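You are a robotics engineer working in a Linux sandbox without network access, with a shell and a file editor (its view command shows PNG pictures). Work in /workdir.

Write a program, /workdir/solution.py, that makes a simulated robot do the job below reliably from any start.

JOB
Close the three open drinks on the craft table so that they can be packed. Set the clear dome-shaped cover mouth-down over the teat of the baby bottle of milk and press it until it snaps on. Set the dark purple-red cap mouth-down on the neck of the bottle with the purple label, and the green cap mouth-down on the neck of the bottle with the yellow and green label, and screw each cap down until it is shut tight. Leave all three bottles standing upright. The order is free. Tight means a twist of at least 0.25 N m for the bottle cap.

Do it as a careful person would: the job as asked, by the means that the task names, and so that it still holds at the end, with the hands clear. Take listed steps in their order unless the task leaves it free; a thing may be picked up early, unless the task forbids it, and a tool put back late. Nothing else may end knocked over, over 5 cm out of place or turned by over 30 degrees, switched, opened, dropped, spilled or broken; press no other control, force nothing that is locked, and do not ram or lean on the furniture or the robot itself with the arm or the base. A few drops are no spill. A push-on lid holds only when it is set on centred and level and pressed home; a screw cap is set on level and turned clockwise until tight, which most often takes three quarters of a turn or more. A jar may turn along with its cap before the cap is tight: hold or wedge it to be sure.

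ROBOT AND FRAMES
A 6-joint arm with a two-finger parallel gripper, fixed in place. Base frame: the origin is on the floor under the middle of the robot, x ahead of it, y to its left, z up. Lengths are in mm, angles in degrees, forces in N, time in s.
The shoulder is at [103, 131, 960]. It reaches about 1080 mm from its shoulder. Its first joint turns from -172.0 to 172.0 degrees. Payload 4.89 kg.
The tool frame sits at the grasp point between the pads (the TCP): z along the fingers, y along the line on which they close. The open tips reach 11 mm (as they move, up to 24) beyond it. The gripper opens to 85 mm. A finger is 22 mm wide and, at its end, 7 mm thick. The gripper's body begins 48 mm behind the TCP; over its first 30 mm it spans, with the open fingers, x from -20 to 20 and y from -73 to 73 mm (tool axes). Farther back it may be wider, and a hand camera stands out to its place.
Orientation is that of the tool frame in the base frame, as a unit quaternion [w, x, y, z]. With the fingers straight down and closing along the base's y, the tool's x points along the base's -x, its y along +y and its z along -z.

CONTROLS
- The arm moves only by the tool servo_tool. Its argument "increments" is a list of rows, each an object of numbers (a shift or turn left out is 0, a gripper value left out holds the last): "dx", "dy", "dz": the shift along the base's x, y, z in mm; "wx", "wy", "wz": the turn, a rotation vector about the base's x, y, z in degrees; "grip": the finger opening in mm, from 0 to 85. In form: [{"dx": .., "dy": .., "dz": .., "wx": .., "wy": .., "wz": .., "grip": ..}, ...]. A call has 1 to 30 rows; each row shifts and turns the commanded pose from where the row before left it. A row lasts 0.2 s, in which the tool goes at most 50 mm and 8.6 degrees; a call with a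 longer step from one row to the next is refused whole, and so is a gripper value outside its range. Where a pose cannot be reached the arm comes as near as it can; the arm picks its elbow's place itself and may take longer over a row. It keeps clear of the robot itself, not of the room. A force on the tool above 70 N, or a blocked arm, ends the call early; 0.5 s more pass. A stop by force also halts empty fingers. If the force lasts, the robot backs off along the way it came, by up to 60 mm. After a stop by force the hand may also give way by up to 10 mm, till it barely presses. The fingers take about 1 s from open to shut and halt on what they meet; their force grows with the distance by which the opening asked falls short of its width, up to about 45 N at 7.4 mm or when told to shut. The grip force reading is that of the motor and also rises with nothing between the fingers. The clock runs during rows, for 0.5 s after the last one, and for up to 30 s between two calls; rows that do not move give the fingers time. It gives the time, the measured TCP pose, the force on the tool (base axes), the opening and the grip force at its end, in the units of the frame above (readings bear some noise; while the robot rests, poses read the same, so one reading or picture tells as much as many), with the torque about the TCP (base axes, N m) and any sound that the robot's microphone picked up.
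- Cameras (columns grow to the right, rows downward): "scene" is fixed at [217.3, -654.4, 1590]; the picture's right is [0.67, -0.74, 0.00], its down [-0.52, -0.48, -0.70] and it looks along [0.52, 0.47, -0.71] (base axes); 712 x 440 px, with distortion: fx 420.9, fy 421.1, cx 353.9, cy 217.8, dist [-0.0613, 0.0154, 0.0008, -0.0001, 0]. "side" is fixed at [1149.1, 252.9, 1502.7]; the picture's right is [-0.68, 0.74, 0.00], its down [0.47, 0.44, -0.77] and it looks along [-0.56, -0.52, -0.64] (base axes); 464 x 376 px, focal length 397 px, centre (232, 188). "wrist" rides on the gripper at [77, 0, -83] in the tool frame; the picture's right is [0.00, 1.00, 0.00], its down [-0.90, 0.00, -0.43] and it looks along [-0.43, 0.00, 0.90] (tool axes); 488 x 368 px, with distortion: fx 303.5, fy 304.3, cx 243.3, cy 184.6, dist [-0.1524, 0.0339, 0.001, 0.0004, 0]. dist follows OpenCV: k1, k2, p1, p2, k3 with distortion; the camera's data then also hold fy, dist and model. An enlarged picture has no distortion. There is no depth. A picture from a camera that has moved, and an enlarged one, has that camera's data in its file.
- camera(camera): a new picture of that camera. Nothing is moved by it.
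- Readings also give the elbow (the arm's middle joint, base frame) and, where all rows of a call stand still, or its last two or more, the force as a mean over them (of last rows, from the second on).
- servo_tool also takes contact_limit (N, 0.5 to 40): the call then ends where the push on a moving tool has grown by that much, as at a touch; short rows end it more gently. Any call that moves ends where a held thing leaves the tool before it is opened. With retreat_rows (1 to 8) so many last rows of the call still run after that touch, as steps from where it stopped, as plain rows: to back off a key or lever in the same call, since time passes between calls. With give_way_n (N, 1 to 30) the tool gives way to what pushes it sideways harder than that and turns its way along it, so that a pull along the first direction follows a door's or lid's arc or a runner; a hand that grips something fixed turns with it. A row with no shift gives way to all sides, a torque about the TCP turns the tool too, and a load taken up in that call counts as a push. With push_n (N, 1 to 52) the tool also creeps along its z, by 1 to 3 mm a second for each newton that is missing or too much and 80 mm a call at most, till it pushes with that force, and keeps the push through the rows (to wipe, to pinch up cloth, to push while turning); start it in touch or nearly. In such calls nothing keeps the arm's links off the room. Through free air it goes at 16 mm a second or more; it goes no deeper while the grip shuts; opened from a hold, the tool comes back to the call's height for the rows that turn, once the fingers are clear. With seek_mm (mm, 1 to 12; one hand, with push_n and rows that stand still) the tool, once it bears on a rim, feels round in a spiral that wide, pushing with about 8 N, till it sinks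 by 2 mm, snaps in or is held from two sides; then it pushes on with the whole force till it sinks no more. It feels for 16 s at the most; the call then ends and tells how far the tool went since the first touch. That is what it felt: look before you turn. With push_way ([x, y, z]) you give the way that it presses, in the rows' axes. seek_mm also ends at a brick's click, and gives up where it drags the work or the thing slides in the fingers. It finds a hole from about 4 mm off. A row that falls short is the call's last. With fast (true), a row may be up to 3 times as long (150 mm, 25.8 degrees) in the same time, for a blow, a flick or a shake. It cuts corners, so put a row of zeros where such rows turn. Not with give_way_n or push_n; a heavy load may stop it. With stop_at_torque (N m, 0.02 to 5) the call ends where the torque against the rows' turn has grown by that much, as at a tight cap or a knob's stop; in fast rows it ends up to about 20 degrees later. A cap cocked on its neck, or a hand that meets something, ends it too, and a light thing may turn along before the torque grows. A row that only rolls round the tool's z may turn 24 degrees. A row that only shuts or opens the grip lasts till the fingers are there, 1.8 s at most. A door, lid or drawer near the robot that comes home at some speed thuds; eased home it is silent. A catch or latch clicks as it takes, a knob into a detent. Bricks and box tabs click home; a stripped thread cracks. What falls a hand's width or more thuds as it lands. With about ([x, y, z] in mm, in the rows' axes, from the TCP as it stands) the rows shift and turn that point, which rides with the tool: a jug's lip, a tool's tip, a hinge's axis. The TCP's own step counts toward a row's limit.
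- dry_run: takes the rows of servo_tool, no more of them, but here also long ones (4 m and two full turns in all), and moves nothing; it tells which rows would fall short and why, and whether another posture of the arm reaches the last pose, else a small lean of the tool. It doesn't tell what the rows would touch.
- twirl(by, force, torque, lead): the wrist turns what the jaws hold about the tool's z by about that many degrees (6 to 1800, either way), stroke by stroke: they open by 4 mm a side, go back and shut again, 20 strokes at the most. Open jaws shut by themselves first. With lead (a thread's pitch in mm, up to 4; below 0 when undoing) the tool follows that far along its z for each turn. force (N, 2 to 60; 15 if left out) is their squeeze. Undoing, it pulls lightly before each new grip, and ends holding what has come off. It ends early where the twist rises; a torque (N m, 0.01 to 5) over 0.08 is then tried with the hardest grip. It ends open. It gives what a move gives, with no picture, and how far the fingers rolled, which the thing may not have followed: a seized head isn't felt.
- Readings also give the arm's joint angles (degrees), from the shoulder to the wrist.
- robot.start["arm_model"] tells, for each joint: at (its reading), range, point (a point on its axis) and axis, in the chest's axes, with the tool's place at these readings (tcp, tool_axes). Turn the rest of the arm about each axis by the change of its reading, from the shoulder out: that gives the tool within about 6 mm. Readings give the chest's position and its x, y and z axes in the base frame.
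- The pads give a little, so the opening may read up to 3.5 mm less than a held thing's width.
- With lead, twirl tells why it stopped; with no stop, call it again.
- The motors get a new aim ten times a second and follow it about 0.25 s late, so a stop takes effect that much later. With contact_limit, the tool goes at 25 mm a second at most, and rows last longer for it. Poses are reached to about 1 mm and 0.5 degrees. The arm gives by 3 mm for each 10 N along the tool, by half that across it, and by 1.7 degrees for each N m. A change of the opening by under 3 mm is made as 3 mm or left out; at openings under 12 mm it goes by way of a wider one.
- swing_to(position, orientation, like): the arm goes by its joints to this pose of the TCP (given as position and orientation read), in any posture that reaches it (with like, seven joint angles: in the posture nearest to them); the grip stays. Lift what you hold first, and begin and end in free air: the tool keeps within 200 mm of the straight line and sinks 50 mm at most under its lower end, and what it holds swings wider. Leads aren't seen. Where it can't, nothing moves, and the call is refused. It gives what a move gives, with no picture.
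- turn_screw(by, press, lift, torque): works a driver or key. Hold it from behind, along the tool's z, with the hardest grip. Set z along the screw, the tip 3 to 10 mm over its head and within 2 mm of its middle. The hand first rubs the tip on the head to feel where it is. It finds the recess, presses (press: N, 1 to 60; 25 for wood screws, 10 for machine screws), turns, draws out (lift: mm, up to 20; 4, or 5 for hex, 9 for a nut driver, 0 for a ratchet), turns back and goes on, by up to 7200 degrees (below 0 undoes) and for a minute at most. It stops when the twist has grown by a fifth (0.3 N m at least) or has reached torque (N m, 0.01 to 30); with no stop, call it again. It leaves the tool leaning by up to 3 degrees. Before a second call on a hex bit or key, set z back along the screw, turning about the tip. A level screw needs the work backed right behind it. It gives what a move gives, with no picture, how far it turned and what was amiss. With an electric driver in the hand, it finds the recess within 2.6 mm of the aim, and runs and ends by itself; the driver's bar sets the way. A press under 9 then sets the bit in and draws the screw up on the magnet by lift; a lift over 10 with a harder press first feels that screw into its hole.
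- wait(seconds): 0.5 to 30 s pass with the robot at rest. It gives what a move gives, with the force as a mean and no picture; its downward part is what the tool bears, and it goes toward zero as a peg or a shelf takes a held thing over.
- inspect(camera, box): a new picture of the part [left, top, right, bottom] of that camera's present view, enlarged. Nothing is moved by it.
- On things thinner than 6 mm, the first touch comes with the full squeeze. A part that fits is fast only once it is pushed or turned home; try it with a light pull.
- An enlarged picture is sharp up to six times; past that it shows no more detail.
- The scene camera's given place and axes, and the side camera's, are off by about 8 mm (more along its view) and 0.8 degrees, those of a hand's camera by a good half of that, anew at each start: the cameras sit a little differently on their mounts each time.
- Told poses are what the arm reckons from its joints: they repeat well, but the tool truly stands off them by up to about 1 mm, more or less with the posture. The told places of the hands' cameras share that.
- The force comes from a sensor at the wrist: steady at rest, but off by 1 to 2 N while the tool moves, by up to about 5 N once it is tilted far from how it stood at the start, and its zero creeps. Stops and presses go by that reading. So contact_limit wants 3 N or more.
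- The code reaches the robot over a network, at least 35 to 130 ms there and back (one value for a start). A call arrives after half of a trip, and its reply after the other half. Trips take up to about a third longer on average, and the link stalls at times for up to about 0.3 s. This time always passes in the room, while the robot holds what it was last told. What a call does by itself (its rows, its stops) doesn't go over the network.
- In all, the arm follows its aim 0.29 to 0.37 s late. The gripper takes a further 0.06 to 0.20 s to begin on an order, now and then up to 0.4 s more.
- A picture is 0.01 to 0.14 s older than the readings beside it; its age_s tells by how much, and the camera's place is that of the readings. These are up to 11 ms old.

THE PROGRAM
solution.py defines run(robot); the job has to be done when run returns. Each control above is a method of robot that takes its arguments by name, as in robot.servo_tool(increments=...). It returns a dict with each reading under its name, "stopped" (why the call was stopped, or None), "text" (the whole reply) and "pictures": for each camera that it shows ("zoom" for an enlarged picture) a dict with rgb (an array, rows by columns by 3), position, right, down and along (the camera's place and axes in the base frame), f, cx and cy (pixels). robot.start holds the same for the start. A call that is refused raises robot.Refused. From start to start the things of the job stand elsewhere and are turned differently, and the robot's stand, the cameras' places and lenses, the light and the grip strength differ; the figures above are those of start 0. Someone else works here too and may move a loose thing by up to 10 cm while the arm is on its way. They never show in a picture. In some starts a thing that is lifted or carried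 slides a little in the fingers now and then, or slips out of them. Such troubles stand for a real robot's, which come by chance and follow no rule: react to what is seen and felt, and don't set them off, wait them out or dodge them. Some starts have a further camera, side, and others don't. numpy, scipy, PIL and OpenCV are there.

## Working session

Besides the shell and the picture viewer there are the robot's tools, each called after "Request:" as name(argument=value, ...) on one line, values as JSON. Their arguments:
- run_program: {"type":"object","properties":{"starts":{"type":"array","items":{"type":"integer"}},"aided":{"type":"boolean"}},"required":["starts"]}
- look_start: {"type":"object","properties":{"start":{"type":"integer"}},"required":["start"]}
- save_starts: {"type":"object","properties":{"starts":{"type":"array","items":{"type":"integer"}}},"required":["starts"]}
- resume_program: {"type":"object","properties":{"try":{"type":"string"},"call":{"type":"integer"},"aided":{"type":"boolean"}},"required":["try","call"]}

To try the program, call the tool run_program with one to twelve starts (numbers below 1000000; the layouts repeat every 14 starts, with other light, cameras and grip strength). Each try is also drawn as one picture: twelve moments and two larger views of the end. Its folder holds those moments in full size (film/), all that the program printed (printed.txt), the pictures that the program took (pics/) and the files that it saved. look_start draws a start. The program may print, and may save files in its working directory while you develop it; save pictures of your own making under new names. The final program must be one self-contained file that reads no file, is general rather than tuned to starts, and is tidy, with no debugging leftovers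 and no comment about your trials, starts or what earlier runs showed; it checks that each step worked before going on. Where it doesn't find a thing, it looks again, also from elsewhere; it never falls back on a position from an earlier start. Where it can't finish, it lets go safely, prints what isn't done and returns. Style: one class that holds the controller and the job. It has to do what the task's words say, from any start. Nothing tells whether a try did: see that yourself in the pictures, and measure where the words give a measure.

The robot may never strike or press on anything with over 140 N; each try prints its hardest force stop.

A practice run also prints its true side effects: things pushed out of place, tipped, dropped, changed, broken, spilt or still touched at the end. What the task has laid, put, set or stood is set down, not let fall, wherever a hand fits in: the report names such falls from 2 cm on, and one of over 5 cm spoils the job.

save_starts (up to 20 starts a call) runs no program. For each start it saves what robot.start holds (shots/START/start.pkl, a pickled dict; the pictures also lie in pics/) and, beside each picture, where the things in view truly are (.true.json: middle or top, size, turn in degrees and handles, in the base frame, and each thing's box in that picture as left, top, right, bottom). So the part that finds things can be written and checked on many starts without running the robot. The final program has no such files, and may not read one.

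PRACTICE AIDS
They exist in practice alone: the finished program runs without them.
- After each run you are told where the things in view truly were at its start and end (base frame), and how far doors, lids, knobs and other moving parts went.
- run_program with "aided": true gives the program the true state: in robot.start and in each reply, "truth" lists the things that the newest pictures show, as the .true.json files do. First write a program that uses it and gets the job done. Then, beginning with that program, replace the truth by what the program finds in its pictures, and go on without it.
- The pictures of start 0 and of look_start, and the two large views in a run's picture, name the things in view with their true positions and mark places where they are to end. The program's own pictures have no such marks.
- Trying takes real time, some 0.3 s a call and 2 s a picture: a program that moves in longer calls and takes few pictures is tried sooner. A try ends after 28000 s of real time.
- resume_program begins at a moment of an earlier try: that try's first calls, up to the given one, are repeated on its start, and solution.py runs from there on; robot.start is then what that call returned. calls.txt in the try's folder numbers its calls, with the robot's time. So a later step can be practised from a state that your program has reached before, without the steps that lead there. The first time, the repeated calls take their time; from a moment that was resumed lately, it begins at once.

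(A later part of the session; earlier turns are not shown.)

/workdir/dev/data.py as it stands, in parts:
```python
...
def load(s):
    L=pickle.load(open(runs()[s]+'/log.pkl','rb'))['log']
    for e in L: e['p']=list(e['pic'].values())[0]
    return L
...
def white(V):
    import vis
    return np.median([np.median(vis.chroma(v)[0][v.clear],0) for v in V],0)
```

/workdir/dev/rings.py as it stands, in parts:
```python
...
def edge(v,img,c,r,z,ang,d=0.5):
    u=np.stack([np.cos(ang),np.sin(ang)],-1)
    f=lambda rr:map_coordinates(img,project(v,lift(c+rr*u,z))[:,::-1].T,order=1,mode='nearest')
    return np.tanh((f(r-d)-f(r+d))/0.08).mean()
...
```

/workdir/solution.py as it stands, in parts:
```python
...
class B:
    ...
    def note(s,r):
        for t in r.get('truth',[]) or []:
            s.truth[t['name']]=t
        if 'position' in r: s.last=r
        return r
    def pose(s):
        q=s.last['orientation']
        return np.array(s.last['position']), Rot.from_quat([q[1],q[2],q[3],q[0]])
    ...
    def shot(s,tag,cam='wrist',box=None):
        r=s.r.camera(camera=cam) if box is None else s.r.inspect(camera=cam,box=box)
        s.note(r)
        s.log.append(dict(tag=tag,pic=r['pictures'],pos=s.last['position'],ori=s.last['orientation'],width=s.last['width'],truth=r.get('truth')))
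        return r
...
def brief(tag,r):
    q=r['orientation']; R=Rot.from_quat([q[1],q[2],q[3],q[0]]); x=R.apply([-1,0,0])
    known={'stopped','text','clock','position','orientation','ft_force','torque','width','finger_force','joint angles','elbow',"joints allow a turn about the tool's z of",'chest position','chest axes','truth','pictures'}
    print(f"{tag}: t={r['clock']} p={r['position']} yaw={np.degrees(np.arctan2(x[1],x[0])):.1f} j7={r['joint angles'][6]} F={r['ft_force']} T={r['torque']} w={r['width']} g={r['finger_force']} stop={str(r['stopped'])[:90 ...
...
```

```bash
cd /workdir; cat > dev/core.py <<'E'
"""Close a baby bottle and two soda bottles with one arm and its wrist camera.

Lengths are in mm, angles in degrees, forces in N and twists in N m.  A tool orientation is
a `yaw`, the heading of the wrist camera's view, and a `lean` of the fingers toward that heading.
"""
import itertools
from types import SimpleNamespace

import cv2
import numpy as np
from scipy.ndimage import map_coordinates
from scipy.optimize import least_squares
from scipy.spatial.transform import Rotation

UP = np.array([0.0, 0.0, 1.0])

# The arm.
SHOULDER = np.array([60.0, 0.0, 960.0])
UPPER_ARM, FOREARM, SIDE_OFFSET, WRIST_LINK, HAND_LINK = 425.0, 392.0, 134.0, 100.0, 242.0
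MAX_STRETCH = 808.0
MAX_ROLL = 168.0
SEARCH_RADIUS = 1020.0

# The things.  Profiles are (radius, height) pairs, from a thing's foot upward.
JOBS = (("dome", "baby"), ("red", "cherry"), ("green", "cola"))
BOTTLES = ("baby", "cherry", "cola")
TITLES = {"dome": "clear cover", "red": "purple-red cap", "green": "green cap",
          "baby": "baby bottle", "cherry": "bottle with the purple label",
          "cola": "bottle with the yellow and green label"}
CAP = ((15.65, 0.5), (15.6, 15.8), (15.1, 16.8))
DOME = ((23.3, 0.3), (22.1, 16.1), (16.8, 32.1), (9.0, 37.5), (2.0, 39.0))
RING = ((28.9, 118.6), (29.2, 136.7), (23.5, 147.0))
# Edges to look for: profile, sign of the contrast, and the arc's middle and half width,
# counted from the side on which the thing's foot shows.
NECK_EDGES = ((((16.6, 193.5), (16.6, 195.0)), 1, 0, 70),
              (((12.6, 194.5),), -1, 0, 60),
              (((12.9, 212.0),), -1, 180, 80))
CAP_SHAPE = dict(edges=((CAP, 1, 0, 180),), spot=((9,), 13, 25), bulk=((16, 17),),
                 mark=8, width=31.2, opening=48, pad_gap=3.5)
SODA_SHAPE = dict(edges=NECK_EDGES, spot=((25, 60, 95), 27, 42),
                  bulk=((32, 160), (25, 185), (17, 217)), mark=195, rim=212.0, seat=202.0, shut=198.0)
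THINGS = {
    "red": SimpleNamespace(**CAP_SHAPE),
    "green": SimpleNamespace(**CAP_SHAPE),
    "dome": SimpleNamespace(edges=((DOME, 1, 0, 180),), spot=((14,), 18, 33), bulk=((24, 39),),
                            mark=15, width=46.5, opening=62, pad_gap=5.0),
    "cherry": SimpleNamespace(**SODA_SHAPE),
    "cola": SimpleNamespace(**SODA_SHAPE),
    "baby": SimpleNamespace(edges=((RING, 1, 0, 150),), spot=((140,), 24, 38),
                            bulk=((30, 147), (24, 186)), mark=140, rim=151.0, seat=148.0, shut=146.5),
}
TRAVEL_HEIGHT = 265.0
LEANS = (0, 8, 16, 24, 32, 40)
TIGHT, TWIST_AIM = 0.29, 0.35


class Setback(Exception):
    """A step did not work out; the job may be tried again."""


# ---------------------------------------------------------------- geometry

def orient(yaw, lean=0.0):
    return Rotation.from_euler("ZY", [yaw, 180 - lean], degrees=True)


def yaw_and_lean(rotation):
    _, side, fingers = rotation.as_matrix().T
    yaw = np.arctan2(-side[0], side[1])
    ahead = np.array([np.cos(yaw), np.sin(yaw), 0.0])
    return np.degrees(yaw), np.degrees(np.arctan2(fingers @ ahead, -fingers[2]))


def heading(yaw):
    return np.array([np.cos(np.radians(yaw)), np.sin(np.radians(yaw)), 0.0])


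def bearing(point):
    """Heading of the arm's plane when the wrist stands over the point."""
    x, y = np.asarray(point)[:2] - SHOULDER[:2]
    return np.degrees(np.arctan2(y, x) - np.arcsin(SIDE_OFFSET / max(np.hypot(x, y), SIDE_OFFSET)))


def wrap(angle):
    return (angle + 180) % 360 - 180


def arm_line(position, rotation):
    """Corners of the arm from the gripper's body to the elbow, or None if out of reach."""
    back, _, fingers = rotation.as_matrix().T
    wrist = position - HAND_LINK * fingers
    ahead, side = heading(bearing(wrist)), heading(bearing(wrist) + 90)
    inward = np.cross(side, fingers)
    inward /= np.linalg.norm(inward)
    roll = np.degrees(np.arctan2(np.cross(inward, back) @ fingers, inward @ back))
    knuckle = wrist + WRIST_LINK * inward
    end = knuckle - SIDE_OFFSET * side
    stretch = np.linalg.norm(end - SHOULDER)
    if not 300 < stretch < MAX_STRETCH or abs(roll) > MAX_ROLL:
        return None
    rise = np.arcsin((end[2] - SHOULDER[2]) / stretch) + np.arccos(
        (UPPER_ARM ** 2 + stretch ** 2 - FOREARM ** 2) / (2 * UPPER_ARM * stretch))
    elbow = SHOULDER + UPPER_ARM * (np.cos(rise) * ahead + np.sin(rise) * UP)
    return [position - 125 * fingers, wrist, knuckle + 15 * inward, end - 15 * side, elbow]


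def tip_reach(opening):
    return float(np.interp(opening, [0, 31, 46, 60, 85], [24.0, 23.7, 21.8, 18.8, 11.0]))


def block(xs, ys, zs):
    """A lattice of points that fills a box."""
    sides = [np.linspace(a, b, int(abs(b - a) / 9) + 2) for a, b in (xs, ys, zs)]
    return np.array(list(itertools.product(*sides)))


def finger_blocks(opening):
    tip, half = tip_reach(opening), opening / 2
    return [points * [1, side, 1] for side in (1, -1) for points in (
        block((-11, 11), (half, half + 10), (tip - 38, tip)),
        block((-15, 15), (half, min(half + 35, 73)), (tip - 52, tip - 36)),
        block((-19, 19), (10, min(half + 44, 73)), (-88, tip - 56)))]


def hand_points(opening):
    """Points all over the fingers, the camera and the box opposite it, in the tool frame."""
    return np.vstack(finger_blocks(opening) + [
        block((62, 100), (-16, 16), (-115, -76)), block((35, 62), (-8, 8), (-124, -98)),
        block((-56, -30), (-18, 18), (-118, -73)), block((-52, -40), (-8, 8), (-175, -150))])


def grid(centre, half, step):
    line = np.arange(-half, half + step / 2, step)
    return np.stack(np.meshgrid(centre[0] + line, centre[1] + line), -1)


def at_height(xy, z):
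    xy = np.asarray(xy, float)[..., :2]
    return np.concatenate([xy, np.full(xy.shape[:-1] + (1,), float(z))], -1)


# ---------------------------------------------------------------- pictures

def make_view(picture, mount):
    axes = np.column_stack([picture["right"], picture["down"], picture["along"]])
    view = SimpleNamespace(
        rgb=picture["rgb"], clear=np.ones(picture["rgb"].shape[:2], bool),
        told=(np.array(picture["position"], float), Rotation.from_matrix(axes).as_matrix()),
        lens=np.array([[picture["f"], 0, picture["cx"] - 0.5],
                       [0, picture.get("fy", picture["f"]), picture["cy"] - 0.5], [0, 0, 1]]),
        dist=np.array(picture.get("dist", np.zeros(5)), float))
    remount(view, mount)
    return view


def remount(view, mount):
    """Correct the camera's told pose by a shift and a turn in its own axes."""
    eye, axes = view.told
    view.eye = eye + axes @ mount[:3]
    view.axes = axes @ Rotation.from_rotvec(mount[3:6], degrees=True).as_matrix()


def project(view, points):
    local = (np.asarray(points, float) - view.eye) @ view.axes
    depth = np.maximum(local[..., 2], 1e-3)
    x, y = local[..., 0] / depth, local[..., 1] / depth
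    r2 = np.minimum(x * x + y * y, 4)
    k1, k2, p1, p2, k3 = view.dist
    gain = 1 + r2 * (k1 + r2 * (k2 + r2 * k3))
    pixels = np.stack([x * gain + 2 * p1 * x * y + p2 * (r2 + 2 * x * x),
                       y * gain + p1 * (r2 + 2 * y * y) + 2 * p2 * x * y], -1)
    pixels = pixels * view.lens.diagonal()[:2] + view.lens[:2, 2]
    pixels[r2 >= 4] = -1e4
    return pixels


def hide(view, clear, points):
    """Mark as hidden what lies behind the convex body that the points span."""
    pixels = project(view, points)
    pixels = pixels[abs(pixels).max(1) < 5000]
    if len(pixels) > 2:
        cv2.fillConvexPoly(clear, cv2.convexHull(pixels.round().astype(np.int32)), 0)


def lathe(profile, count=120):
    angles = np.linspace(0, 2 * np.pi, count, endpoint=False)
    circle = np.column_stack([np.cos(angles), np.sin(angles), np.zeros(count)])
    return np.vstack([radius * circle + height * UP for radius, height in profile])


def top_down(view, image, cells, z):
    pixels = project(view, at_height(cells, z)).astype(np.float32)
    return cv2.remap(image.astype(np.float32), pixels[..., 0], pixels[..., 1], cv2.INTER_LINEAR)


def colours(view, white=(0, 0), blur=0.8):
    """Redness and blueness against green, and lightness, as log ratios to the cloth's."""
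    logs = np.log(cv2.GaussianBlur(view.rgb.astype(np.float32), (0, 0), blur) + 8)
    light = logs.mean(2)
    return (logs[..., 0] - logs[..., 1] - white[0], logs[..., 2] - logs[..., 1] - white[1],
            light - np.median(light[view.clear]))


def ramp(values, low, high):
    return np.clip((values - low) / (high - low), 0, 1)


def likeness(name, red, blue, light):
    """How much each pixel looks like the thing, or like its label, from 0 to 1."""
    if name == "green":
        return ramp(-red, 0.25, 0.42) * ramp(-light, 0.25, 0.5)
    if name == "red":
        return (ramp(red, 0.2, 0.35) * ramp(-light, 0.3, 0.5) * ramp(blue, 0, 0.1)
                * ramp(red - blue, 0.08, 0.18))
    if name == "dome":
        return ramp(blue - 0.6 * abs(red), 0.01, 0.055) * ramp(light, -0.4, -0.2)
    if name == "baby":
        return ramp(red, 0.12, 0.19) * ramp(red, 0.5, 0.35) * ramp(blue, 0, 0.05) * ramp(light, -0.2, 0)
    if name == "cola":
        return ramp(-blue, 0.13, 0.23) * ramp(abs(red - 0.04), 0.14, 0.08) * ramp(-light, 0.02, 0.12)
    return ramp(blue, 0.08, 0.17) * ramp(-light, 0.55, 0.8) * ramp(red - blue, 0.3, 0.15)


def contrast(name, red, blue, light):
    """A measure that steps up by 1 or more at the thing's edge."""
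    weights = {"green": (-3.3, 0, -1.7), "red": (3.3, 0, -1.7), "dome": (-12, 25, 0),
               "baby": (12, 6, 4)}.get(name, (0, 0, 10))
    return weights[0] * red + weights[1] * blue + weights[2] * light


def votes(view, clear, name, cells, step, table, white):
    """For each cell of the table: how much the thing seems to stand there, and how well it shows."""
    def mean(image, height, inner, outer):
        radii = np.linalg.norm(grid((0, 0), step * int(outer / step), step), axis=-1)
        kernel = ((radii >= inner) & (radii <= outer)).astype(np.float32)
        sums = cv2.filter2D(top_down(view, np.dstack([image * clear, clear]), cells, table + height),
                            -1, kernel / kernel.sum(), borderType=cv2.BORDER_CONSTANT)
        return sums[..., 0] / np.maximum(sums[..., 1], 1e-3), sums[..., 1]

    red, blue, light = colours(view, white)
    like, label = likeness(name, red, blue, light), 1.0
    if name in ("cherry", "cola"):
        label = 0.25 + 0.75 * ramp(mean(like, 85, 0, 30)[0], 0.02, 0.2)
        like = np.maximum(like, ramp(-light, 0.25, 0.45) * ramp(red, 0.75, 0.6))
    heights, core, halo = THINGS[name].spot
    score, shown = 0.0, 1.0
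    for height in heights:
        inside, seen = mean(like, height, 0, core)
        around = mean(like, height, halo, halo + 12)[0]
        score = score + (inside - around * (1.0 if name in BOTTLES else 1.6)) / len(heights)
        shown = shown * ramp(seen, 0.6, 0.95)
    return score * label, shown


def fit_outline(view, name, foot, white, span=12, frame=np.eye(3), free=np.eye(3)[:2]):
    """Shift the thing along the free axes till its outline lies on the picture's edges.

    Gives the place of its foot and the share of the outline that an edge bears out.
    """
    def read(image, pixels):
        return map_coordinates(image, [pixels[..., 1], pixels[..., 0]], order=1)

    def outline(shift):
        clouds = [project(view, foot + shift @ free + points) for points, _ in arcs]
        return np.vstack([cloud[(cloud @ arc[1].T).argmax(0)] for cloud, arc in zip(clouds, arcs)])

    def strength(pixels, gap):
        outer, inner = pixels + gap * normals[:, None], pixels - gap * normals[:, None]
        shown = read(clear, inner) * read(clear, outer) > 0.99
        return signs[:, None] * (read(image, inner) - read(image, outer)) * shown

    edges = THINGS[name].edges
    top = foot + frame[:, 2] * edges[0][0][-1][1]
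    scale = view.lens[0, 0] / max((top - view.eye) @ view.axes[:, 2], 30)
    image = contrast(name, *colours(view, white, max(0.7, 0.3 * scale)))
    clear = view.clear.astype(np.float32)
    footward = np.subtract(*project(view, [foot, top]))
    arcs, signs = [], []
    for profile, sign, middle, half in edges:
        angles = np.arctan2(footward[1], footward[0]) + np.radians(middle + np.arange(2 - half, half, 4))
        arcs.append((lathe(profile) @ frame.T, np.column_stack([np.cos(angles), np.sin(angles)])))
        signs += [sign] * len(angles)
    normals, signs = np.vstack([arc[1] for arc in arcs]), np.array(signs)
    tangents, gap = normals[:, ::-1] * [1, -1], max(1.2, 0.6 * scale)

    shift, units = np.zeros(len(free)), np.eye(len(free))
    slopes = np.stack([outline(3 * unit) - outline(-3 * unit) for unit in units[:2]], -1) / 6
    trials = grid((0, 0), span, 0.7).reshape(-1, 2)
    moved = outline(shift)[:, None] + np.einsum("nij,tj->nti", slopes, trials)
    shift[:2] = trials[np.tanh(strength(moved, 1.5 * gap)).mean(0).argmax()]
    for reach in (2.0, 1.0):
        points = outline(shift)
        offsets = np.linspace(-1, 1, 41) * max(reach * scale, 2)
        lines = points[:, None] + offsets[:, None] * normals[:, None]
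        steps = np.mean([strength(lines + along * scale * tangents[:, None], gap)
                         for along in (-0.6, 0, 0.6)], 0)
        best, peak = steps.argmax(1), steps.max(1)
        shown = (read(clear, lines[:, [0, -1]]) > 0.99).all(1)
        good = shown & (peak > 0.35) & (best > 0) & (best < len(offsets) - 1)
        if good.sum() < 12:
            return foot, 0.0
        weights = np.clip(steps - 0.7 * peak[:, None], 0, None)
        weights *= abs(offsets - offsets[best][:, None]) < 1.5 * gap
        seen = (points * normals).sum(1) + weights @ offsets / np.maximum(weights.sum(1), 1e-9)
        fit = least_squares(lambda x: ((outline(x) * normals).sum(1) - seen)[good] / scale, shift,
                            loss="cauchy", f_scale=0.25)
        shift = fit.x
    agreeing = (abs(fit.fun) < max(0.45, 0.8 / scale)).sum()
    return foot + shift @ free, agreeing / max(shown.sum(), 0.4 * len(normals))


def cloth_pattern(view):
    """The picture's colours, and a layer that marks where it may show the cloth."""
    red, blue, light = colours(view)
    usable = cv2.erode((view.clear & (light > -0.45)).astype(np.float32), np.ones((5, 5)), borderValue=0)
    return np.dstack([red, blue, usable])


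def table_height(views, centre):
    """The height of the plane on which the pictures agree best."""
    cells, patterns = grid(centre, 300, 4), [cloth_pattern(view) for view in views]

    def agreement(z):
        tops = [top_down(view, pattern, cells, z) for view, pattern in zip(views, patterns)]
        details = [(top - cv2.GaussianBlur(top, (0, 0), 6))[..., :2]
                   * (cv2.blur(top[..., 2], (9, 9)) > 0.99)[..., None] for top in tops]
        return sum((a * b).sum() / np.sqrt((a * a * (b != 0)).sum() * (b * b * (a != 0)).sum() + 1)
                   for a, b in zip(details, details[1:]))

    return float(max(range(640, 860, 5), key=agreement))


def match_patch(first, second, row, column, half, reach):
    """The shift, in cells, at which a patch of one top view shows in the other; None if unsure."""
    wide = half + reach
    scores = cv2.matchTemplate(second[row - wide:row + wide + 1, column - wide:column + wide + 1],
                               first[row - half:row + half + 1, column - half:column + half + 1],
                               cv2.TM_CCOEFF_NORMED)
    y, x = np.unravel_index(scores.argmax(), scores.shape)
    if scores[y, x] < 0.8 or min(y, x) == 0 or max(y, x) == 2 * reach:
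        return None
    near = scores[y - 1:y + 2, x - 1:x + 2].astype(float)
    slope = np.array([near[1, 2] - near[1, 0], near[2, 1] - near[0, 1]]) / 2
    skew = (near[0, 2] + near[2, 0] - near[0, 0] - near[2, 2]) / 4
    bend = np.array([[3 * near[1, 1] - near[1].sum(), skew], [skew, 3 * near[1, 1] - near[:, 1].sum()]])
    flat, sharp = np.linalg.eigvalsh(bend)
    if flat <= 0.2 * sharp:
        return None
    return np.array([x, y]) - reach + np.linalg.solve(bend, slope)


def calibrate(views, centre, table):
    """The camera's mounting error and the table's height that bring the cloth's pattern to agree."""
    def misfit(values):
        for view in views:
            remount(view, values)
        gaps = []
        for pair in matches:
            spots = []
            for view, rays in pair:
                ways = rays @ view.axes.T
                spots.append(view.eye[:2] + ways[:, :2] * (values[6] - view.eye[2]) / ways[:, 2:])
            gaps.append((spots[0] - spots[1]).ravel())
        return np.concatenate(gaps + [values[:3] / 10, values[3:6]])

    step, half = 1.5, 20
    cells, patterns = grid(centre, 330, step), [cloth_pattern(view) for view in views]
    values = np.r_[np.zeros(6), table]
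    for reach in (16, 4, 3):
        tops, matches = [], []
        for view, pattern in zip(views, patterns):
            remount(view, values)
            top = top_down(view, pattern, cells, values[6])
            top[np.linalg.norm(cells - view.eye[:2], axis=-1) > 1.2 * (view.eye[2] - values[6]), 2] = 0
            tops.append((view, top[..., :2].copy(), cv2.blur(top[..., 2], (2 * half + 1,) * 2) > 0.995))
        lattice = range(half + reach, len(cells) - half - reach, half)
        for (view_a, top_a, usable_a), (view_b, top_b, usable_b) in itertools.combinations(tops, 2):
            spots = []
            for cell in itertools.product(lattice, lattice):
                if usable_a[cell] and usable_b[cell]:
                    shift = match_patch(top_a, top_b, *cell, half, reach)
                    if shift is not None:
                        spots.append([cells[cell], cells[cell] + step * shift])
            if spots:
                points = at_height(spots, values[6])
                matches.append([(view, (points[:, side] - view.eye) @ view.axes)
                                for side, view in enumerate((view_a, view_b))])
        if len(matches) < len(views):
            raise Setback("the cloth's pattern does not match between the pictures")
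        for loss in ("soft_l1", "cauchy"):
            values = least_squares(misfit, values, loss=loss, f_scale=0.4).x
    if np.median(abs(misfit(values))) > 1.0:
        raise Setback("the wrist camera could not be calibrated")
    return values[:6], values[6]


# ---------------------------------------------------------------- controller and job

class DrinkCloser:
    def __init__(self, robot):
        self.robot = robot
        self.state = robot.start
        self.aim = self.pose()
        self.mount = np.zeros(6)
        self.white = (0.0, 0.0)
        self.table = 750.0
        self.work_centre = None
        self.places = {}
        self.held = None
        self.seated = set()
        self.done = set()

    # ------------------------------------------------------------ moving

    def pose(self):
        return (np.array(self.state["position"], float),
                Rotation.from_quat(np.roll(self.state["orientation"], -1)))

    def send(self, rows, **options):
        """Run rows and keep track of the commanded pose.  Gives the reason of a stop, or None."""
        self.state = self.robot.servo_tool(increments=rows, **options)
        position, rotation = self.aim
        for row in rows:
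            position = position + [row.get(key, 0) for key in ("dx", "dy", "dz")]
            rotation = Rotation.from_rotvec([row.get(key, 0) for key in ("wx", "wy", "wz")],
                                            degrees=True) * rotation
        loose = self.state["stopped"] or "push_n" in options
        self.aim = self.pose() if loose else (position, rotation)
        return self.state["stopped"]

    def glide(self, position, yaw, lean, step, **options):
        """One straight run to a pose, rolling the way that keeps the wrist within its range."""
        start, rotation = self.aim
        start_yaw, start_lean = yaw_and_lean(rotation)
        start_yaw = bearing(start) + wrap(start_yaw - bearing(start))
        yaw = bearing(position) + wrap(yaw - bearing(position))
        count = int(max(np.linalg.norm(position - start) / step,
                        np.hypot(yaw - start_yaw, lean - start_lean) / 7.5)) + 1
        rows = []
        for share in np.arange(1, count + 1) / count:
            turned = orient(start_yaw + share * (yaw - start_yaw), start_lean + share * (lean - start_lean))
            turn = (turned * rotation.inv()).as_rotvec(degrees=True)
            turn *= min(1, 8.5 / max(np.linalg.norm(turn), 1e-9))
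            rotation = Rotation.from_rotvec(turn, degrees=True) * rotation
            rows.append(dict(zip(("dx", "dy", "dz", "wx", "wy", "wz"),
                                 map(float, np.r_[(position - start) / count, turn]))))
        rows += [{}, {}]
        for first in range(0, len(rows), 30):
            stopped = self.send(rows[first:first + 30], **options)
            if stopped:
                return stopped
        return None

    def move(self, position, yaw, lean, step=40, **options):
        """Go to a pose through free air, and make sure that the tool and what it holds got there."""
        for _ in range(3):
            stopped = self.glide(position, yaw, lean, step, **options)
            self.check_hold()
            if stopped and "force" in stopped:
                raise Setback("the hand met something on its way")
            now, rotation = self.pose()
            if (np.linalg.norm(now - position) < 1.6
                    and (rotation * orient(yaw, lean).inv()).magnitude() < np.radians(1.2)):
                return
            self.aim = now, rotation
        raise Setback("the arm does not reach the pose it needs")

    def trim(self, position, tolerance=0.3):
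        """Take out the last tenths of a millimetre sideways."""
        for _ in range(4):
            dx, dy = (position - self.pose()[0])[:2]
            if np.hypot(dx, dy) < tolerance:
                return
            self.send([{"dx": float(dx), "dy": float(dy)}, {}])

    def rise(self):
        position, rotation = self.aim
        if position[2] < self.table + TRAVEL_HEIGHT - 2:
            self.move(at_height(position, self.table + TRAVEL_HEIGHT), *yaw_and_lean(rotation), step=25)

    def travel(self, position, yaw, lean):
        """Go up, across above the bottles and down to a pose."""
        self.rise()
        above = at_height(position, max(position[2], self.table + TRAVEL_HEIGHT))
        self.move(above, yaw, lean)
        if above[2] - position[2] > 1:
            self.move(position, yaw, lean, step=20)

    def grip(self, opening):
        self.send([{"grip": float(opening)}])
        self.send([{}, {}])

    def feel(self, count=4):
        """The force and the torque on the tool, as a mean over some readings."""
        readings = []
        for _ in range(count):
            self.send([{}, {}])
            readings.append(np.r_[self.state.get("mean force", self.state["ft_force"]), self.state["torque"]])
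        return np.mean(readings, 0)

    def push(self, force, rows, **options):
        return self.send(rows, push_n=force, push_way=[0, 0, -1], **options)

    def ease(self):
        self.push(1.5, [{}] * 8)

    # ------------------------------------------------------------ planning

    def clearance(self, position, rotation, hand, ignore):
        """The least gap between the arm and the things while it comes straight down to a pose."""
        corners = arm_line(position, rotation)
        if corners is None or arm_line(at_height(position, max(position[2], self.table + TRAVEL_HEIGHT)),
                                       rotation) is None:
            return -np.inf
        spine = np.vstack([np.linspace(a, b, 12) for a, b in zip(corners, corners[1:])])
        points = np.vstack([position + rotation.apply(hand), spine])
        radii = np.r_[np.zeros(len(hand)), np.full(len(spine), 42.0)]
        gap = np.inf
        for name, place in self.places.items():
            if name not in ignore:
                distances = np.linalg.norm(points[:, :2] - place, axis=1)
                for radius, height in THINGS[name].bulk:
                    beside, over = distances - radius, points[:, 2] - self.table - height
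                    gaps = np.where(over > 0, np.hypot(np.maximum(beside, 0), over), beside)
                    gap = min(gap, (gaps - radii).min())
        return gap

    def stance(self, point, offset, opening, leans=LEANS, roll=0, ignore=()):
        """The pose that keeps best clear of the things and leans least.

        `offset` gives for a lean where the point is to lie in the tool frame; `roll` is the
        favoured yaw, counted from the arm's plane.
        """
        hand, best = hand_points(opening), None
        for lean in leans:
            if best and best.merit > 14 - 0.4 * lean:
                break
            for trial in range(-165, 166, 5):
                yaw = bearing(point) + trial
                position = point - orient(yaw, lean).apply(offset(lean))
                gap = self.clearance(position, orient(yaw, lean), hand, ignore)
                merit = min(gap, 14) - 0.4 * lean - 0.01 * abs(trial - roll)
                if gap > 1 and (best is None or merit > best.merit):
                    best = SimpleNamespace(position=position, yaw=yaw, lean=lean, gap=gap, merit=merit)
        return best

    @staticmethod
    def grasp_offset(name):
        """For a lean, where a cover's foot lies in the tool frame when it is gripped."""
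        def offset(lean):
            thing, slant = THINGS[name], np.radians(lean)
            middle = np.array([0, 0, tip_reach(thing.width) - 6 + 11 * np.tan(slant)])
            height = thing.pad_gap + 6 * np.cos(slant)
            return middle + orient(0, lean).inv().apply(-height * UP)
        return offset

    # ------------------------------------------------------------ seeing

    def look(self, point=None, radius=40):
        """A wrist picture; with a point, an enlarged one of the room round it."""
        if point is None:
            picture = self.robot.camera(camera="wrist")["pictures"]["wrist"]
        else:
            picture = self.robot.inspect(camera="wrist", box=self.box_round(point, radius))["pictures"]["zoom"]
        view = make_view(picture, self.mount)
        position, rotation = self.pose()
        clear = view.clear.astype(np.uint8)
        for points in finger_blocks(self.state["width"]):
            hide(view, clear, position + rotation.apply(points))
        margin = int(view.lens[0, 0] / 100) * 2 + 1
        view.clear = cv2.erode(clear, np.ones((margin, margin))) > 0
        if point is None:
            self.whole_view, self.whole_view_pose = view, (position, rotation)
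        return view

    def box_round(self, point, radius):
        view, (position, rotation) = self.whole_view, self.whole_view_pose
        now, turned = self.pose()
        point = position + (rotation * turned.inv()).apply(point - now)
        centre = project(view, [point])[0]
        size = view.rgb.shape[1::-1]
        half = np.array(size) / size[1] * view.lens[0, 0] * radius / np.linalg.norm(point - view.eye)
        half = np.minimum(half, np.array(size) / 2)
        centre = np.clip(centre, half, size - half)
        return [int(value) for value in np.r_[centre - half, centre + half]]

    def find(self, name, views, centre, half):
        """The likeliest place of a thing on the table, and its score."""
        step = 4
        cells, total, weight = grid(centre, half, step), 0.0, 0.0
        for view in views:
            clear = view.clear.astype(np.uint8)
            if name not in BOTTLES:
                for bottle in set(BOTTLES) & set(self.places):
                    bulk = THINGS[bottle].bulk
                    hide(view, clear, at_height(self.places[bottle], self.table)
                         + lathe(((bulk[0][0], 0),) + bulk, 24))
            score, shown = votes(view, clear, name, cells, step, self.table, self.white)
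            total, weight = total + score * shown, weight + shown
        scores = total / np.maximum(weight, 1) * weight / (weight + 0.3)
        scores[np.linalg.norm(cells - SHOULDER[:2], axis=-1) > SEARCH_RADIUS] = 0
        best = np.unravel_index(scores.argmax(), scores.shape)
        return cells[best], scores[best]

    def found(self, name, score):
        return score > (0.2 if name in BOTTLES else 0.3)

    def look_from(self, point, height, roll, lean=0):
        """A picture from above a point, or from as near to it as the arm reaches."""
        position, yaw = at_height(point, self.table + height), bearing(point) + roll
        inward = at_height(SHOULDER - position, 0)
        for share in np.arange(0, 0.7, 0.02):
            if arm_line(position + share * inward, orient(yaw, lean)):
                self.travel(position + share * inward, yaw, lean)
                return [self.look()]
        return []

    def table_in_reach(self):
        """The middle of the patterned cloth that the fixed camera sees within the arm's reach."""
        view = make_view(self.robot.start["pictures"]["scene"], np.zeros(6))
        cells = grid(SHOULDER, 900, 6)
        top = top_down(view, cloth_pattern(view), cells, self.table)
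        detail = np.linalg.norm((top - cv2.GaussianBlur(top, (0, 0), 5))[..., :2], axis=-1)
        inside = cv2.blur(top[..., 2], (21, 21)) > 0.99
        radii = np.linalg.norm(cells - SHOULDER[:2], axis=-1)
        cloth = inside & (cv2.blur(detail, (11, 11)) > 0.04) & (radii > 400) & (radii < 900)
        if cloth.sum() < 100:
            return self.pose()[0][:2]
        return cells[cloth].mean(0)

    def sweep(self, turns):
        """Pictures from high up, at turns of the arm away from the middle of the work."""
        x, y = self.work_centre - SHOULDER[:2]
        middle = np.degrees(np.arctan2(y, x))
        return [view for turn in turns
                for view in self.look_from(SHOULDER + 590 * heading(middle + turn), 450, 13)]

    def survey(self):
        """Calibrate the wrist camera on the cloth and find the things."""
        centre = self.work_centre = self.table_in_reach()
        views = self.sweep((33, 11, -11, -33))
        self.table = table_height(views, centre)
        for height, roll, lean in ((290, -140, 0), (380, -95, -25), (290, -50, 0), (310, 0, 15),
                                   (290, 40, 0), (380, 85, -25), (290, 130, 0)):
            views += self.look_from(centre, height, roll, lean)
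        self.mount, self.table = calibrate(views, centre, self.table)
        self.white = np.median([np.median(np.dstack(colours(view)[:2])[view.clear], 0) for view in views], 0)
        for name in BOTTLES + tuple(cover for cover, _ in JOBS):
            place, score = self.find(name, views, centre, 640)
            if self.found(name, score):
                self.places[name] = place

    def search(self, name):
        """Look for a thing round where it last was, and then all over the table."""
        last = self.places.pop(name, None)
        if last is not None:
            views = [view for roll in (-110, 0, 110) for view in self.look_from(last, 400, roll, -12)]
            place, score = self.find(name, views, last, 240)
        if last is None or not self.found(name, score):
            views = self.sweep((55, 33, 11, -11, -33, -55))
            views += [view for roll in (-110, 110) for view in self.look_from(self.work_centre, 400, roll)]
            place, score = self.find(name, views, self.work_centre, 700)
            if not self.found(name, score):
                raise Setback(f"the {TITLES[name]} is not to be found")
        self.places[name] = place

    def measure(self, name, span=12, zoom=True):
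        """Take a thing's place from its outline in a new picture; False if it is not there."""
        shown, lift = name, 0.0
        for cover, bottle in JOBS:
            if name == bottle != "baby" and cover in self.seated:
                shown, lift = cover, THINGS[bottle].shut
        foot = at_height(self.places[name], self.table + lift)
        view = self.look(foot + THINGS[shown].mark * UP, 40 + span) if zoom else self.look()
        foot, quality = fit_outline(view, shown, foot, self.white, span)
        self.note("measure", name, foot, quality)
        if quality < 0.5:
            return False
        self.places[name] = foot[:2]
        return True

    def locate(self, bottle, leans=LEANS, roll=0):
        """Go over a bottle and measure where its top is.  Gives the stance of that look."""
        for _ in range(4):
            if bottle not in self.places:
                self.search(bottle)
            place = self.places[bottle]
            mark = at_height(place, self.table + THINGS[bottle].mark)
            stance = self.stance(mark, lambda lean: [0, 0, 95 + lean / 2], self.state["width"], leans, roll)
            if stance is None:
                raise Setback(f"the {TITLES[bottle]} is out of reach")
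            self.travel(stance.position, stance.yaw, stance.lean)
            if not self.measure(bottle, span=20):
                self.search(bottle)
            elif np.linalg.norm(self.places[bottle] - place) < 12:
                return stance
        raise Setback(f"the top of the {TITLES[bottle]} does not show clearly")

    def note(self, *items):
        pass

    # ------------------------------------------------------------ holding

    def check_hold(self):
        if self.held and self.state["width"] < 0.6 * THINGS[self.held.name].width:
            name, self.held = self.held.name, None
            self.places[name] = self.pose()[0][:2]
            raise Setback(f"the {TITLES[name]} slipped out of the fingers")

    def take(self, name, foot):
        """Shut the fingers on a cover whose foot is at the given place."""
        self.grip(0)
        width = self.state["width"]
        if not 0.72 * THINGS[name].width < width < THINGS[name].width + 2.5:
            self.grip(THINGS[name].opening)
            raise Setback(f"the fingers did not get the {TITLES[name]} (opening {width:.0f} mm)")
        position, rotation = self.pose()
        offset = rotation.inv().apply(foot - position) * [1, 0, 1]
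        self.held = SimpleNamespace(name=name, offset=offset, lean=yaw_and_lean(self.aim[1])[1])
        self.places.pop(name, None)

    def held_foot(self):
        position, rotation = self.pose()
        return position + rotation.apply(self.held.offset)

    def sight_held(self):
        """Where the held cover's foot shows in the tool frame, or None if it does not show well."""
        name, (position, rotation) = self.held.name, self.pose()
        yaw = yaw_and_lean(rotation)[0]
        axes = np.array([heading(yaw), heading(yaw + 90), UP])
        squash = min(1.0, self.state["width"] / THINGS[name].width)
        frame = axes.T * [2 - squash, squash, 1]
        view = self.look(self.held_foot() + THINGS[name].mark * UP, THINGS[name].width + 4)
        foot, quality = fit_outline(view, name, self.held_foot(), self.white, 8, frame, axes)
        self.note("held", name, rotation.inv().apply(foot - position), quality, self.held.offset)
        return rotation.inv().apply(foot - position) if quality > 0.5 else None

    def let_go(self):
        name, self.held = self.held.name, None
        self.grip(THINGS[name].opening)

    def pick(self, name, bottle):
        """Take a cover from the table, at a lean with which it can also be set on its bottle."""
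        thing, offset = THINGS[name], self.grasp_offset(name)
        self.rise()
        self.grip(thing.opening)
        if name not in self.places:
            self.search(name)
        for other in BOTTLES:
            if other in self.places and np.linalg.norm(self.places[other] - self.places[name]) < 280:
                self.locate(other)
        seat = at_height(self.places[bottle], self.table + THINGS[bottle].seat)
        leans = [lean for lean in LEANS if self.stance(seat, offset, thing.opening, [lean], 0, [bottle, name])]
        for _ in range(4):
            planned = self.places[name]
            stance = self.stance(at_height(planned, self.table), offset, thing.opening, leans, 0, [name])
            self.note("stance", name, stance)
            if stance is None:
                raise Setback(f"there is no room for the hand at the {TITLES[name]}")
            yaw, lean = stance.yaw, stance.lean
            self.travel(at_height(stance.position, self.table + TRAVEL_HEIGHT), yaw, lean)
            if not self.measure(name):
                self.search(name)
            elif np.linalg.norm(self.places[name] - planned) < 3:
                break
        else:
            raise Setback(f"the {TITLES[name]} does not show clearly")
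        for height in (45, 0):
            goal = at_height(self.places[name], self.table + height) - orient(yaw, lean).apply(offset(lean))
            self.move(at_height(goal, self.aim[0][2]), yaw, lean)
            self.move(goal, yaw, lean, step=5, contact_limit=6)
            if not self.measure(name, span=5):
                raise Setback(f"the {TITLES[name]} is no longer under the hand")
        foot = at_height(self.places[name], self.table)
        self.trim(foot - orient(yaw, lean).apply(offset(lean)), 0.5)
        self.take(name, foot)
        self.held.sighting = self.sight_held()
        self.rise()

    def put_down(self):
        """Set the held cover on a free spot of the table."""
        raise NotImplementedError

    # ------------------------------------------------------------ closing

    def set_on(self, bottle):
        """Lower the held cover onto its bottle, feeling for the middle if it lands on the rim."""
        name, lean, shape = self.held.name, self.held.lean, THINGS[bottle]
        roll = 0 if name == "dome" else 160
        for _ in range(3):
            yaw = self.locate(bottle, [lean], roll).yaw
            sighting = self.sight_held()
            seat = at_height(self.places[bottle], self.table + shape.seat)
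            stance = self.stance(seat, lambda _: self.held.offset, THINGS[name].opening, [lean],
                                 wrap(yaw - bearing(seat)), [bottle])
            if stance is None:
                raise Setback(f"there is no room for the hand at the {TITLES[bottle]}")
            yaw, goal = stance.yaw, stance.position
            self.move(at_height(goal, max(self.aim[0][2], goal[2] + 45)), yaw, lean)
            for _ in range(4):
                hover = goal + (shape.rim - shape.seat + 3) * UP
                self.move(hover, yaw, lean, step=4, contact_limit=4)
                self.trim(hover)
                zero = self.feel()
                touched = self.glide(at_height(self.aim[0], goal[2] - 4), yaw, lean, 1.5, contact_limit=3)
                self.check_hold()
                height = self.pose()[0][2] - goal[2]
                self.note("peck", name, height, self.pose()[0] - goal, bool(touched))
                if touched and height < 0.5 * (shape.rim - shape.seat) + 1:
                    self.seated.add(name)
                    return
                landed = self.pose()[0]
                way = self.way_off_rim(zero)
                goal = at_height(landed + 1.0 * way, goal[2])
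                self.move(landed + 4 * UP, yaw, lean, step=4)
        raise Setback(f"the {TITLES[name]} does not go onto the {TITLES[bottle]}")

    def way_off_rim(self, zero):
        """Press lightly; the cover bears on the side toward which it has to move."""
        self.push(9, [{}] * 6)
        fx, fy, fz, tx, ty, _ = self.feel() - zero
        arm = self.held_foot() - self.pose()[0]
        self.ease()
        bearing_point = np.array([arm[2] * fx - 1000 * ty, 1000 * tx + arm[2] * fy, 0]) / max(fz, 1)
        way = bearing_point - at_height(arm, 0)
        self.note("way", way, fz)
        return way / max(np.linalg.norm(way), 1e-6)

    def press_home(self):
        """Press the seated dome till it snaps."""
        snapped = False
        for force in (12, 20, 28, 36, 44):
            self.push(force, [{}] * 7)
            snapped = "snap" in str(self.state.get("heard"))
            self.note("press", force, self.state["position"], self.state["ft_force"], self.state.get("heard"))
            if snapped:
                break
        self.ease()
        if not snapped:
            self.seated.discard("dome")
            raise Setback("the clear cover does not snap on")
        self.let_go()

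    def stroke(self, foot, name):
        """The least lean, and the yaws from and to, of the longest turn that the arm has room for."""
        offset, hand = self.grasp_offset(name), hand_points(THINGS[name].opening)
        for lean in LEANS:
            yaws = bearing(foot) + np.arange(165, -166, -5)
            fits = [self.clearance(foot - orient(yaw, lean).apply(offset(lean)), orient(yaw, lean), hand,
                                   [dict(JOBS)[name]]) > 3 for yaw in yaws]
            runs = [[yaw for yaw, _ in run] for fit, run
                    in itertools.groupby(zip(yaws, fits), lambda pair: pair[1]) if fit]
            longest = max(runs, key=len, default=[])
            if len(longest) > 12:
                return lean, longest[0], longest[-1]
        raise Setback(f"the arm has no room to turn the {TITLES[name]}")

    def regrip(self, name, bottle, height):
        """Take the cap on its neck anew, centred and with the wrist wound back.  Gives the room to turn."""
        offset = self.grasp_offset(name)
        lean, yaw, last_yaw = self.stroke(at_height(self.places[bottle], height), name)
        rotation = orient(yaw, lean)
        foot = at_height(self.places[bottle], height)
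        self.travel(foot - rotation.apply(offset(lean)) + 25 * UP, yaw, lean)
        for _ in range(2):
            seen, quality = fit_outline(self.look(foot + 8 * UP, 35), name, foot, self.white, 8)
            self.note("regrip", seen, quality)
            if quality < 0.5:
                raise Setback(f"the {TITLES[name]} does not show on its bottle")
            foot = seen
            self.move(foot - rotation.apply(offset(lean)), yaw, lean, step=4, contact_limit=4)
        self.places[bottle] = foot[:2]
        self.trim(foot - rotation.apply(offset(lean)))
        zero = self.feel()
        self.take(name, foot)
        return yaw - last_yaw, zero

    def turn(self, angle, count, force, zero, **options):
        """Turn the cap clockwise while pressing on it, and yield to the side load that rocks the bottle."""
        side = np.array(self.state.get("mean force", self.state["ft_force"])[:2]) - zero[:2]
        dx, dy = np.clip(0.25 * side, -1, 1) / count
        about = [float(value) for value in self.held_foot() - self.pose()[0]]
        rows = [{"dx": float(dx), "dy": float(dy), "wz": -angle / count}] * count + [{}] * 3
        stopped = self.push(force, rows, about=about, **options)
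        self.check_hold()
        self.note("turn", angle, force, self.state["position"], np.array(self.state["ft_force"]) - zero[:3],
                  self.state["torque"][2] - zero[5], self.state["width"], stopped and stopped[:50], self.state.get("heard"))
        return stopped

    def screw(self, name, bottle):
        """Run the cap down stroke by stroke, then tighten it while pressing the bottle on the table."""
        height, down = self.table + THINGS[bottle].seat, False
        for _ in range(12):
            if self.held:
                self.let_go()
            room, zero = self.regrip(name, bottle, height)
            start = self.pose()[0][2]
            if down:
                twist = self.tighten(room, zero)
            else:
                twist, down = 0, self.run_down(room, zero)
            self.ease()
            height = max(height + self.pose()[0][2] - start, self.table + THINGS[bottle].shut)
            if twist > TIGHT:
                self.let_go()
                print(f"The {TITLES[name]} is tight: {twist:.2f} N m.")
                return
        raise Setback(f"the {TITLES[name]} does not get tight")

    def run_down(self, room, zero):
        """Turn till the twist rises; False if the stroke ends first."""
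        self.push(18, [{}] * 4)
        while room > 1:
            angle = min(room, 40)
            if self.turn(angle, 5, 18, zero, stop_at_torque=0.09) or self.state["torque"][2] - zero[5] > 0.11:
                return True
            room -= angle
        return False

    def tighten(self, room, zero):
        """Turn in small steps under a hard push.  Gives the greatest twist that the cap bore."""
        best, force = 0.0, 42
        for push in (20, 32, force, force):
            self.turn(0, 2, push, zero)
        for _ in range(int(min(room, 60) / 5)):
            self.turn(5, 2, force, zero)
            twist = self.state["torque"][2] - zero[5]
            if twist > TIGHT - 0.03:
                twist = self.feel(3)[5] - zero[5]
                self.note("twist", twist)
            best = max(best, twist)
            if best > TWIST_AIM:
                break
        return best

    def close(self, name, bottle):
        if name not in self.seated:
            if not self.held:
                self.locate(bottle)
                self.pick(name, bottle)
            self.set_on(bottle)
        if name == "dome":
            self.press_home()
        else:
            self.screw(name, bottle)
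        self.rise()
        self.done.add(name)

    def run(self):
        self.survey()
        for name, bottle in JOBS:
            for _ in range(3):
                try:
                    self.close(name, bottle)
                    break
                except Setback as setback:
                    print(f"Setback: {setback}.")
        self.rise()


def run(robot):
    DrinkCloser(robot).run()
E
cat > dev/tail.py <<'E'


import pickle, traceback
class Dev(DrinkCloser):
    def __init__(s,robot):
        super().__init__(robot); s.shots=[]; s.tr={}
    def note(s,*items):
        f=lambda x: np.round(x,2).tolist() if isinstance(x,(np.ndarray,float,np.floating)) else ({k:f(v) for k,v in vars(x).items()} if isinstance(x,SimpleNamespace) else x)
        print(f"[{s.state['clock']:.0f} #{len(s.shots)-1}]",*map(f,items))
    def look(s,point=None,radius=40):
        v=super().look(point,radius)
        s.shots.append(dict(view=vars(v),pos=s.state['position'],ori=s.state['orientation'],width=s.state['width'],t=s.state['clock']))
        return v
    def survey(s):
        super().survey(); s.note('survey',s.work_centre,s.mount,s.table,s.white,{k:np.round(v).tolist() for k,v in s.places.items()}, 'grip')
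    def send(s,rows,**o):
        r=super().send(rows,**o)
        if s.state.get('heard') or (r and 'as much as was asked' not in r and 'torque grew' not in r): s.note('EVENT',s.state.get('heard'),r,s.state['position'],s.state['width'])
        return r
    def take(s,name,foot):
        super().take(name,foot); s.note('take',name,s.state['width'],s.state['finger_force'],s.held.offset,s.held.lean)
def run(robot):
    d=Dev(robot)
    try: d.run()
    except Exception: traceback.print_exc(); print(traceback.format_exc())
    pickle.dump(dict(shots=d.shots,white=d.white,table=d.table,mount=d.mount),open('dev.pkl','wb'))
    print('\n'*0+' '*1500); print('RESULT',sorted(d.done),d.state['clock'])
E
cat > dev/mk.sh <<'E'
cat /workdir/dev/core.py /workdir/dev/tail.py > /workdir/solution.py
E
sed -i "s/    print('\\\\n'\*0+' '\*1500); print/    print/" dev/tail.py; sh dev/mk.sh; python3 - <<'E'
import sys,pickle,time; sys.path.insert(0,'/workdir/dev')
from core import *
for i in range(20):
    class R: start=pickle.load(open(f'/workdir/shots/{i}/start.pkl','rb'))
    d=DrinkCloser(R); c=d.table_in_reach(); print(i,c.round(),round(np.degrees(np.arctan2(c[1],c[0]-60))),round(np.hypot(c[0]-60,c[1])),end=' | ')
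print(arm_line(*d.pose()), R.start['elbow'])
for l in (0,16,32): 
    o=d.grasp_offset('red')(l); P=-orient(0,l).apply(o); print(l,o,P,(P+orient(0,l).apply(hand_points(31)))[:,2].min())
E
```

```text
0 [ 725. -203.] -17 695 | 1 [699. -33.] -3 640 | 2 [ 596. -448.] -40 699 | 3 [ 580. -146.] -16 540 | 4 [640. -68.] -7 584 | 5 [ 751. -275.] -22 744 | 6 [ 656. -137.] -13 612 | 7 [ 746. -213.] -17 718 | 8 [ 495. -441.] -45 619 | 9 [ 777. -161.] -13 735 | 10 [ 523. -425.] -42 629 | 11 [ 515. -451.] -45 641 | 12 [ 632. -280.] -26 637 | 13 [ 664. -251.] -23 654 | 14 [ 540. -465.] -44 669 | 15 [717. -54.] -5 659 | 16 [ 742. -230.] -19 720 | 17 [647. -66.] -6 590 | 18 [ 440. -455.] -50 593 | 19 [ 694. -194.] -17 663 | [array([ 364.8, -362.7, 1325.9]), array([ 364.8, -362.7, 1442.9]), array([ 318.73649368, -257.32849823, 1442.9       ]), array([ 188.21996178, -330.75488925, 1442.9       ]), array([  46.74784561,   30.31465734, 1383.71028068])] [53.0, 32.9, 1383.9]
0 [1.16341446e-15 0.00000000e+00 2.71746667e+01] [-2.16452240e-15 -0.00000000e+00  2.71746667e+01] 3.4746666666666677
16 [ 2.55448854  0.         29.73742613] [-5.74121352 -0.         29.28956114] 3.4756480370362333
32 [ 4.55109956  0.         31.83151131] [-13.00857973  -0.          29.4063679 ] 3.4785161148973707
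```

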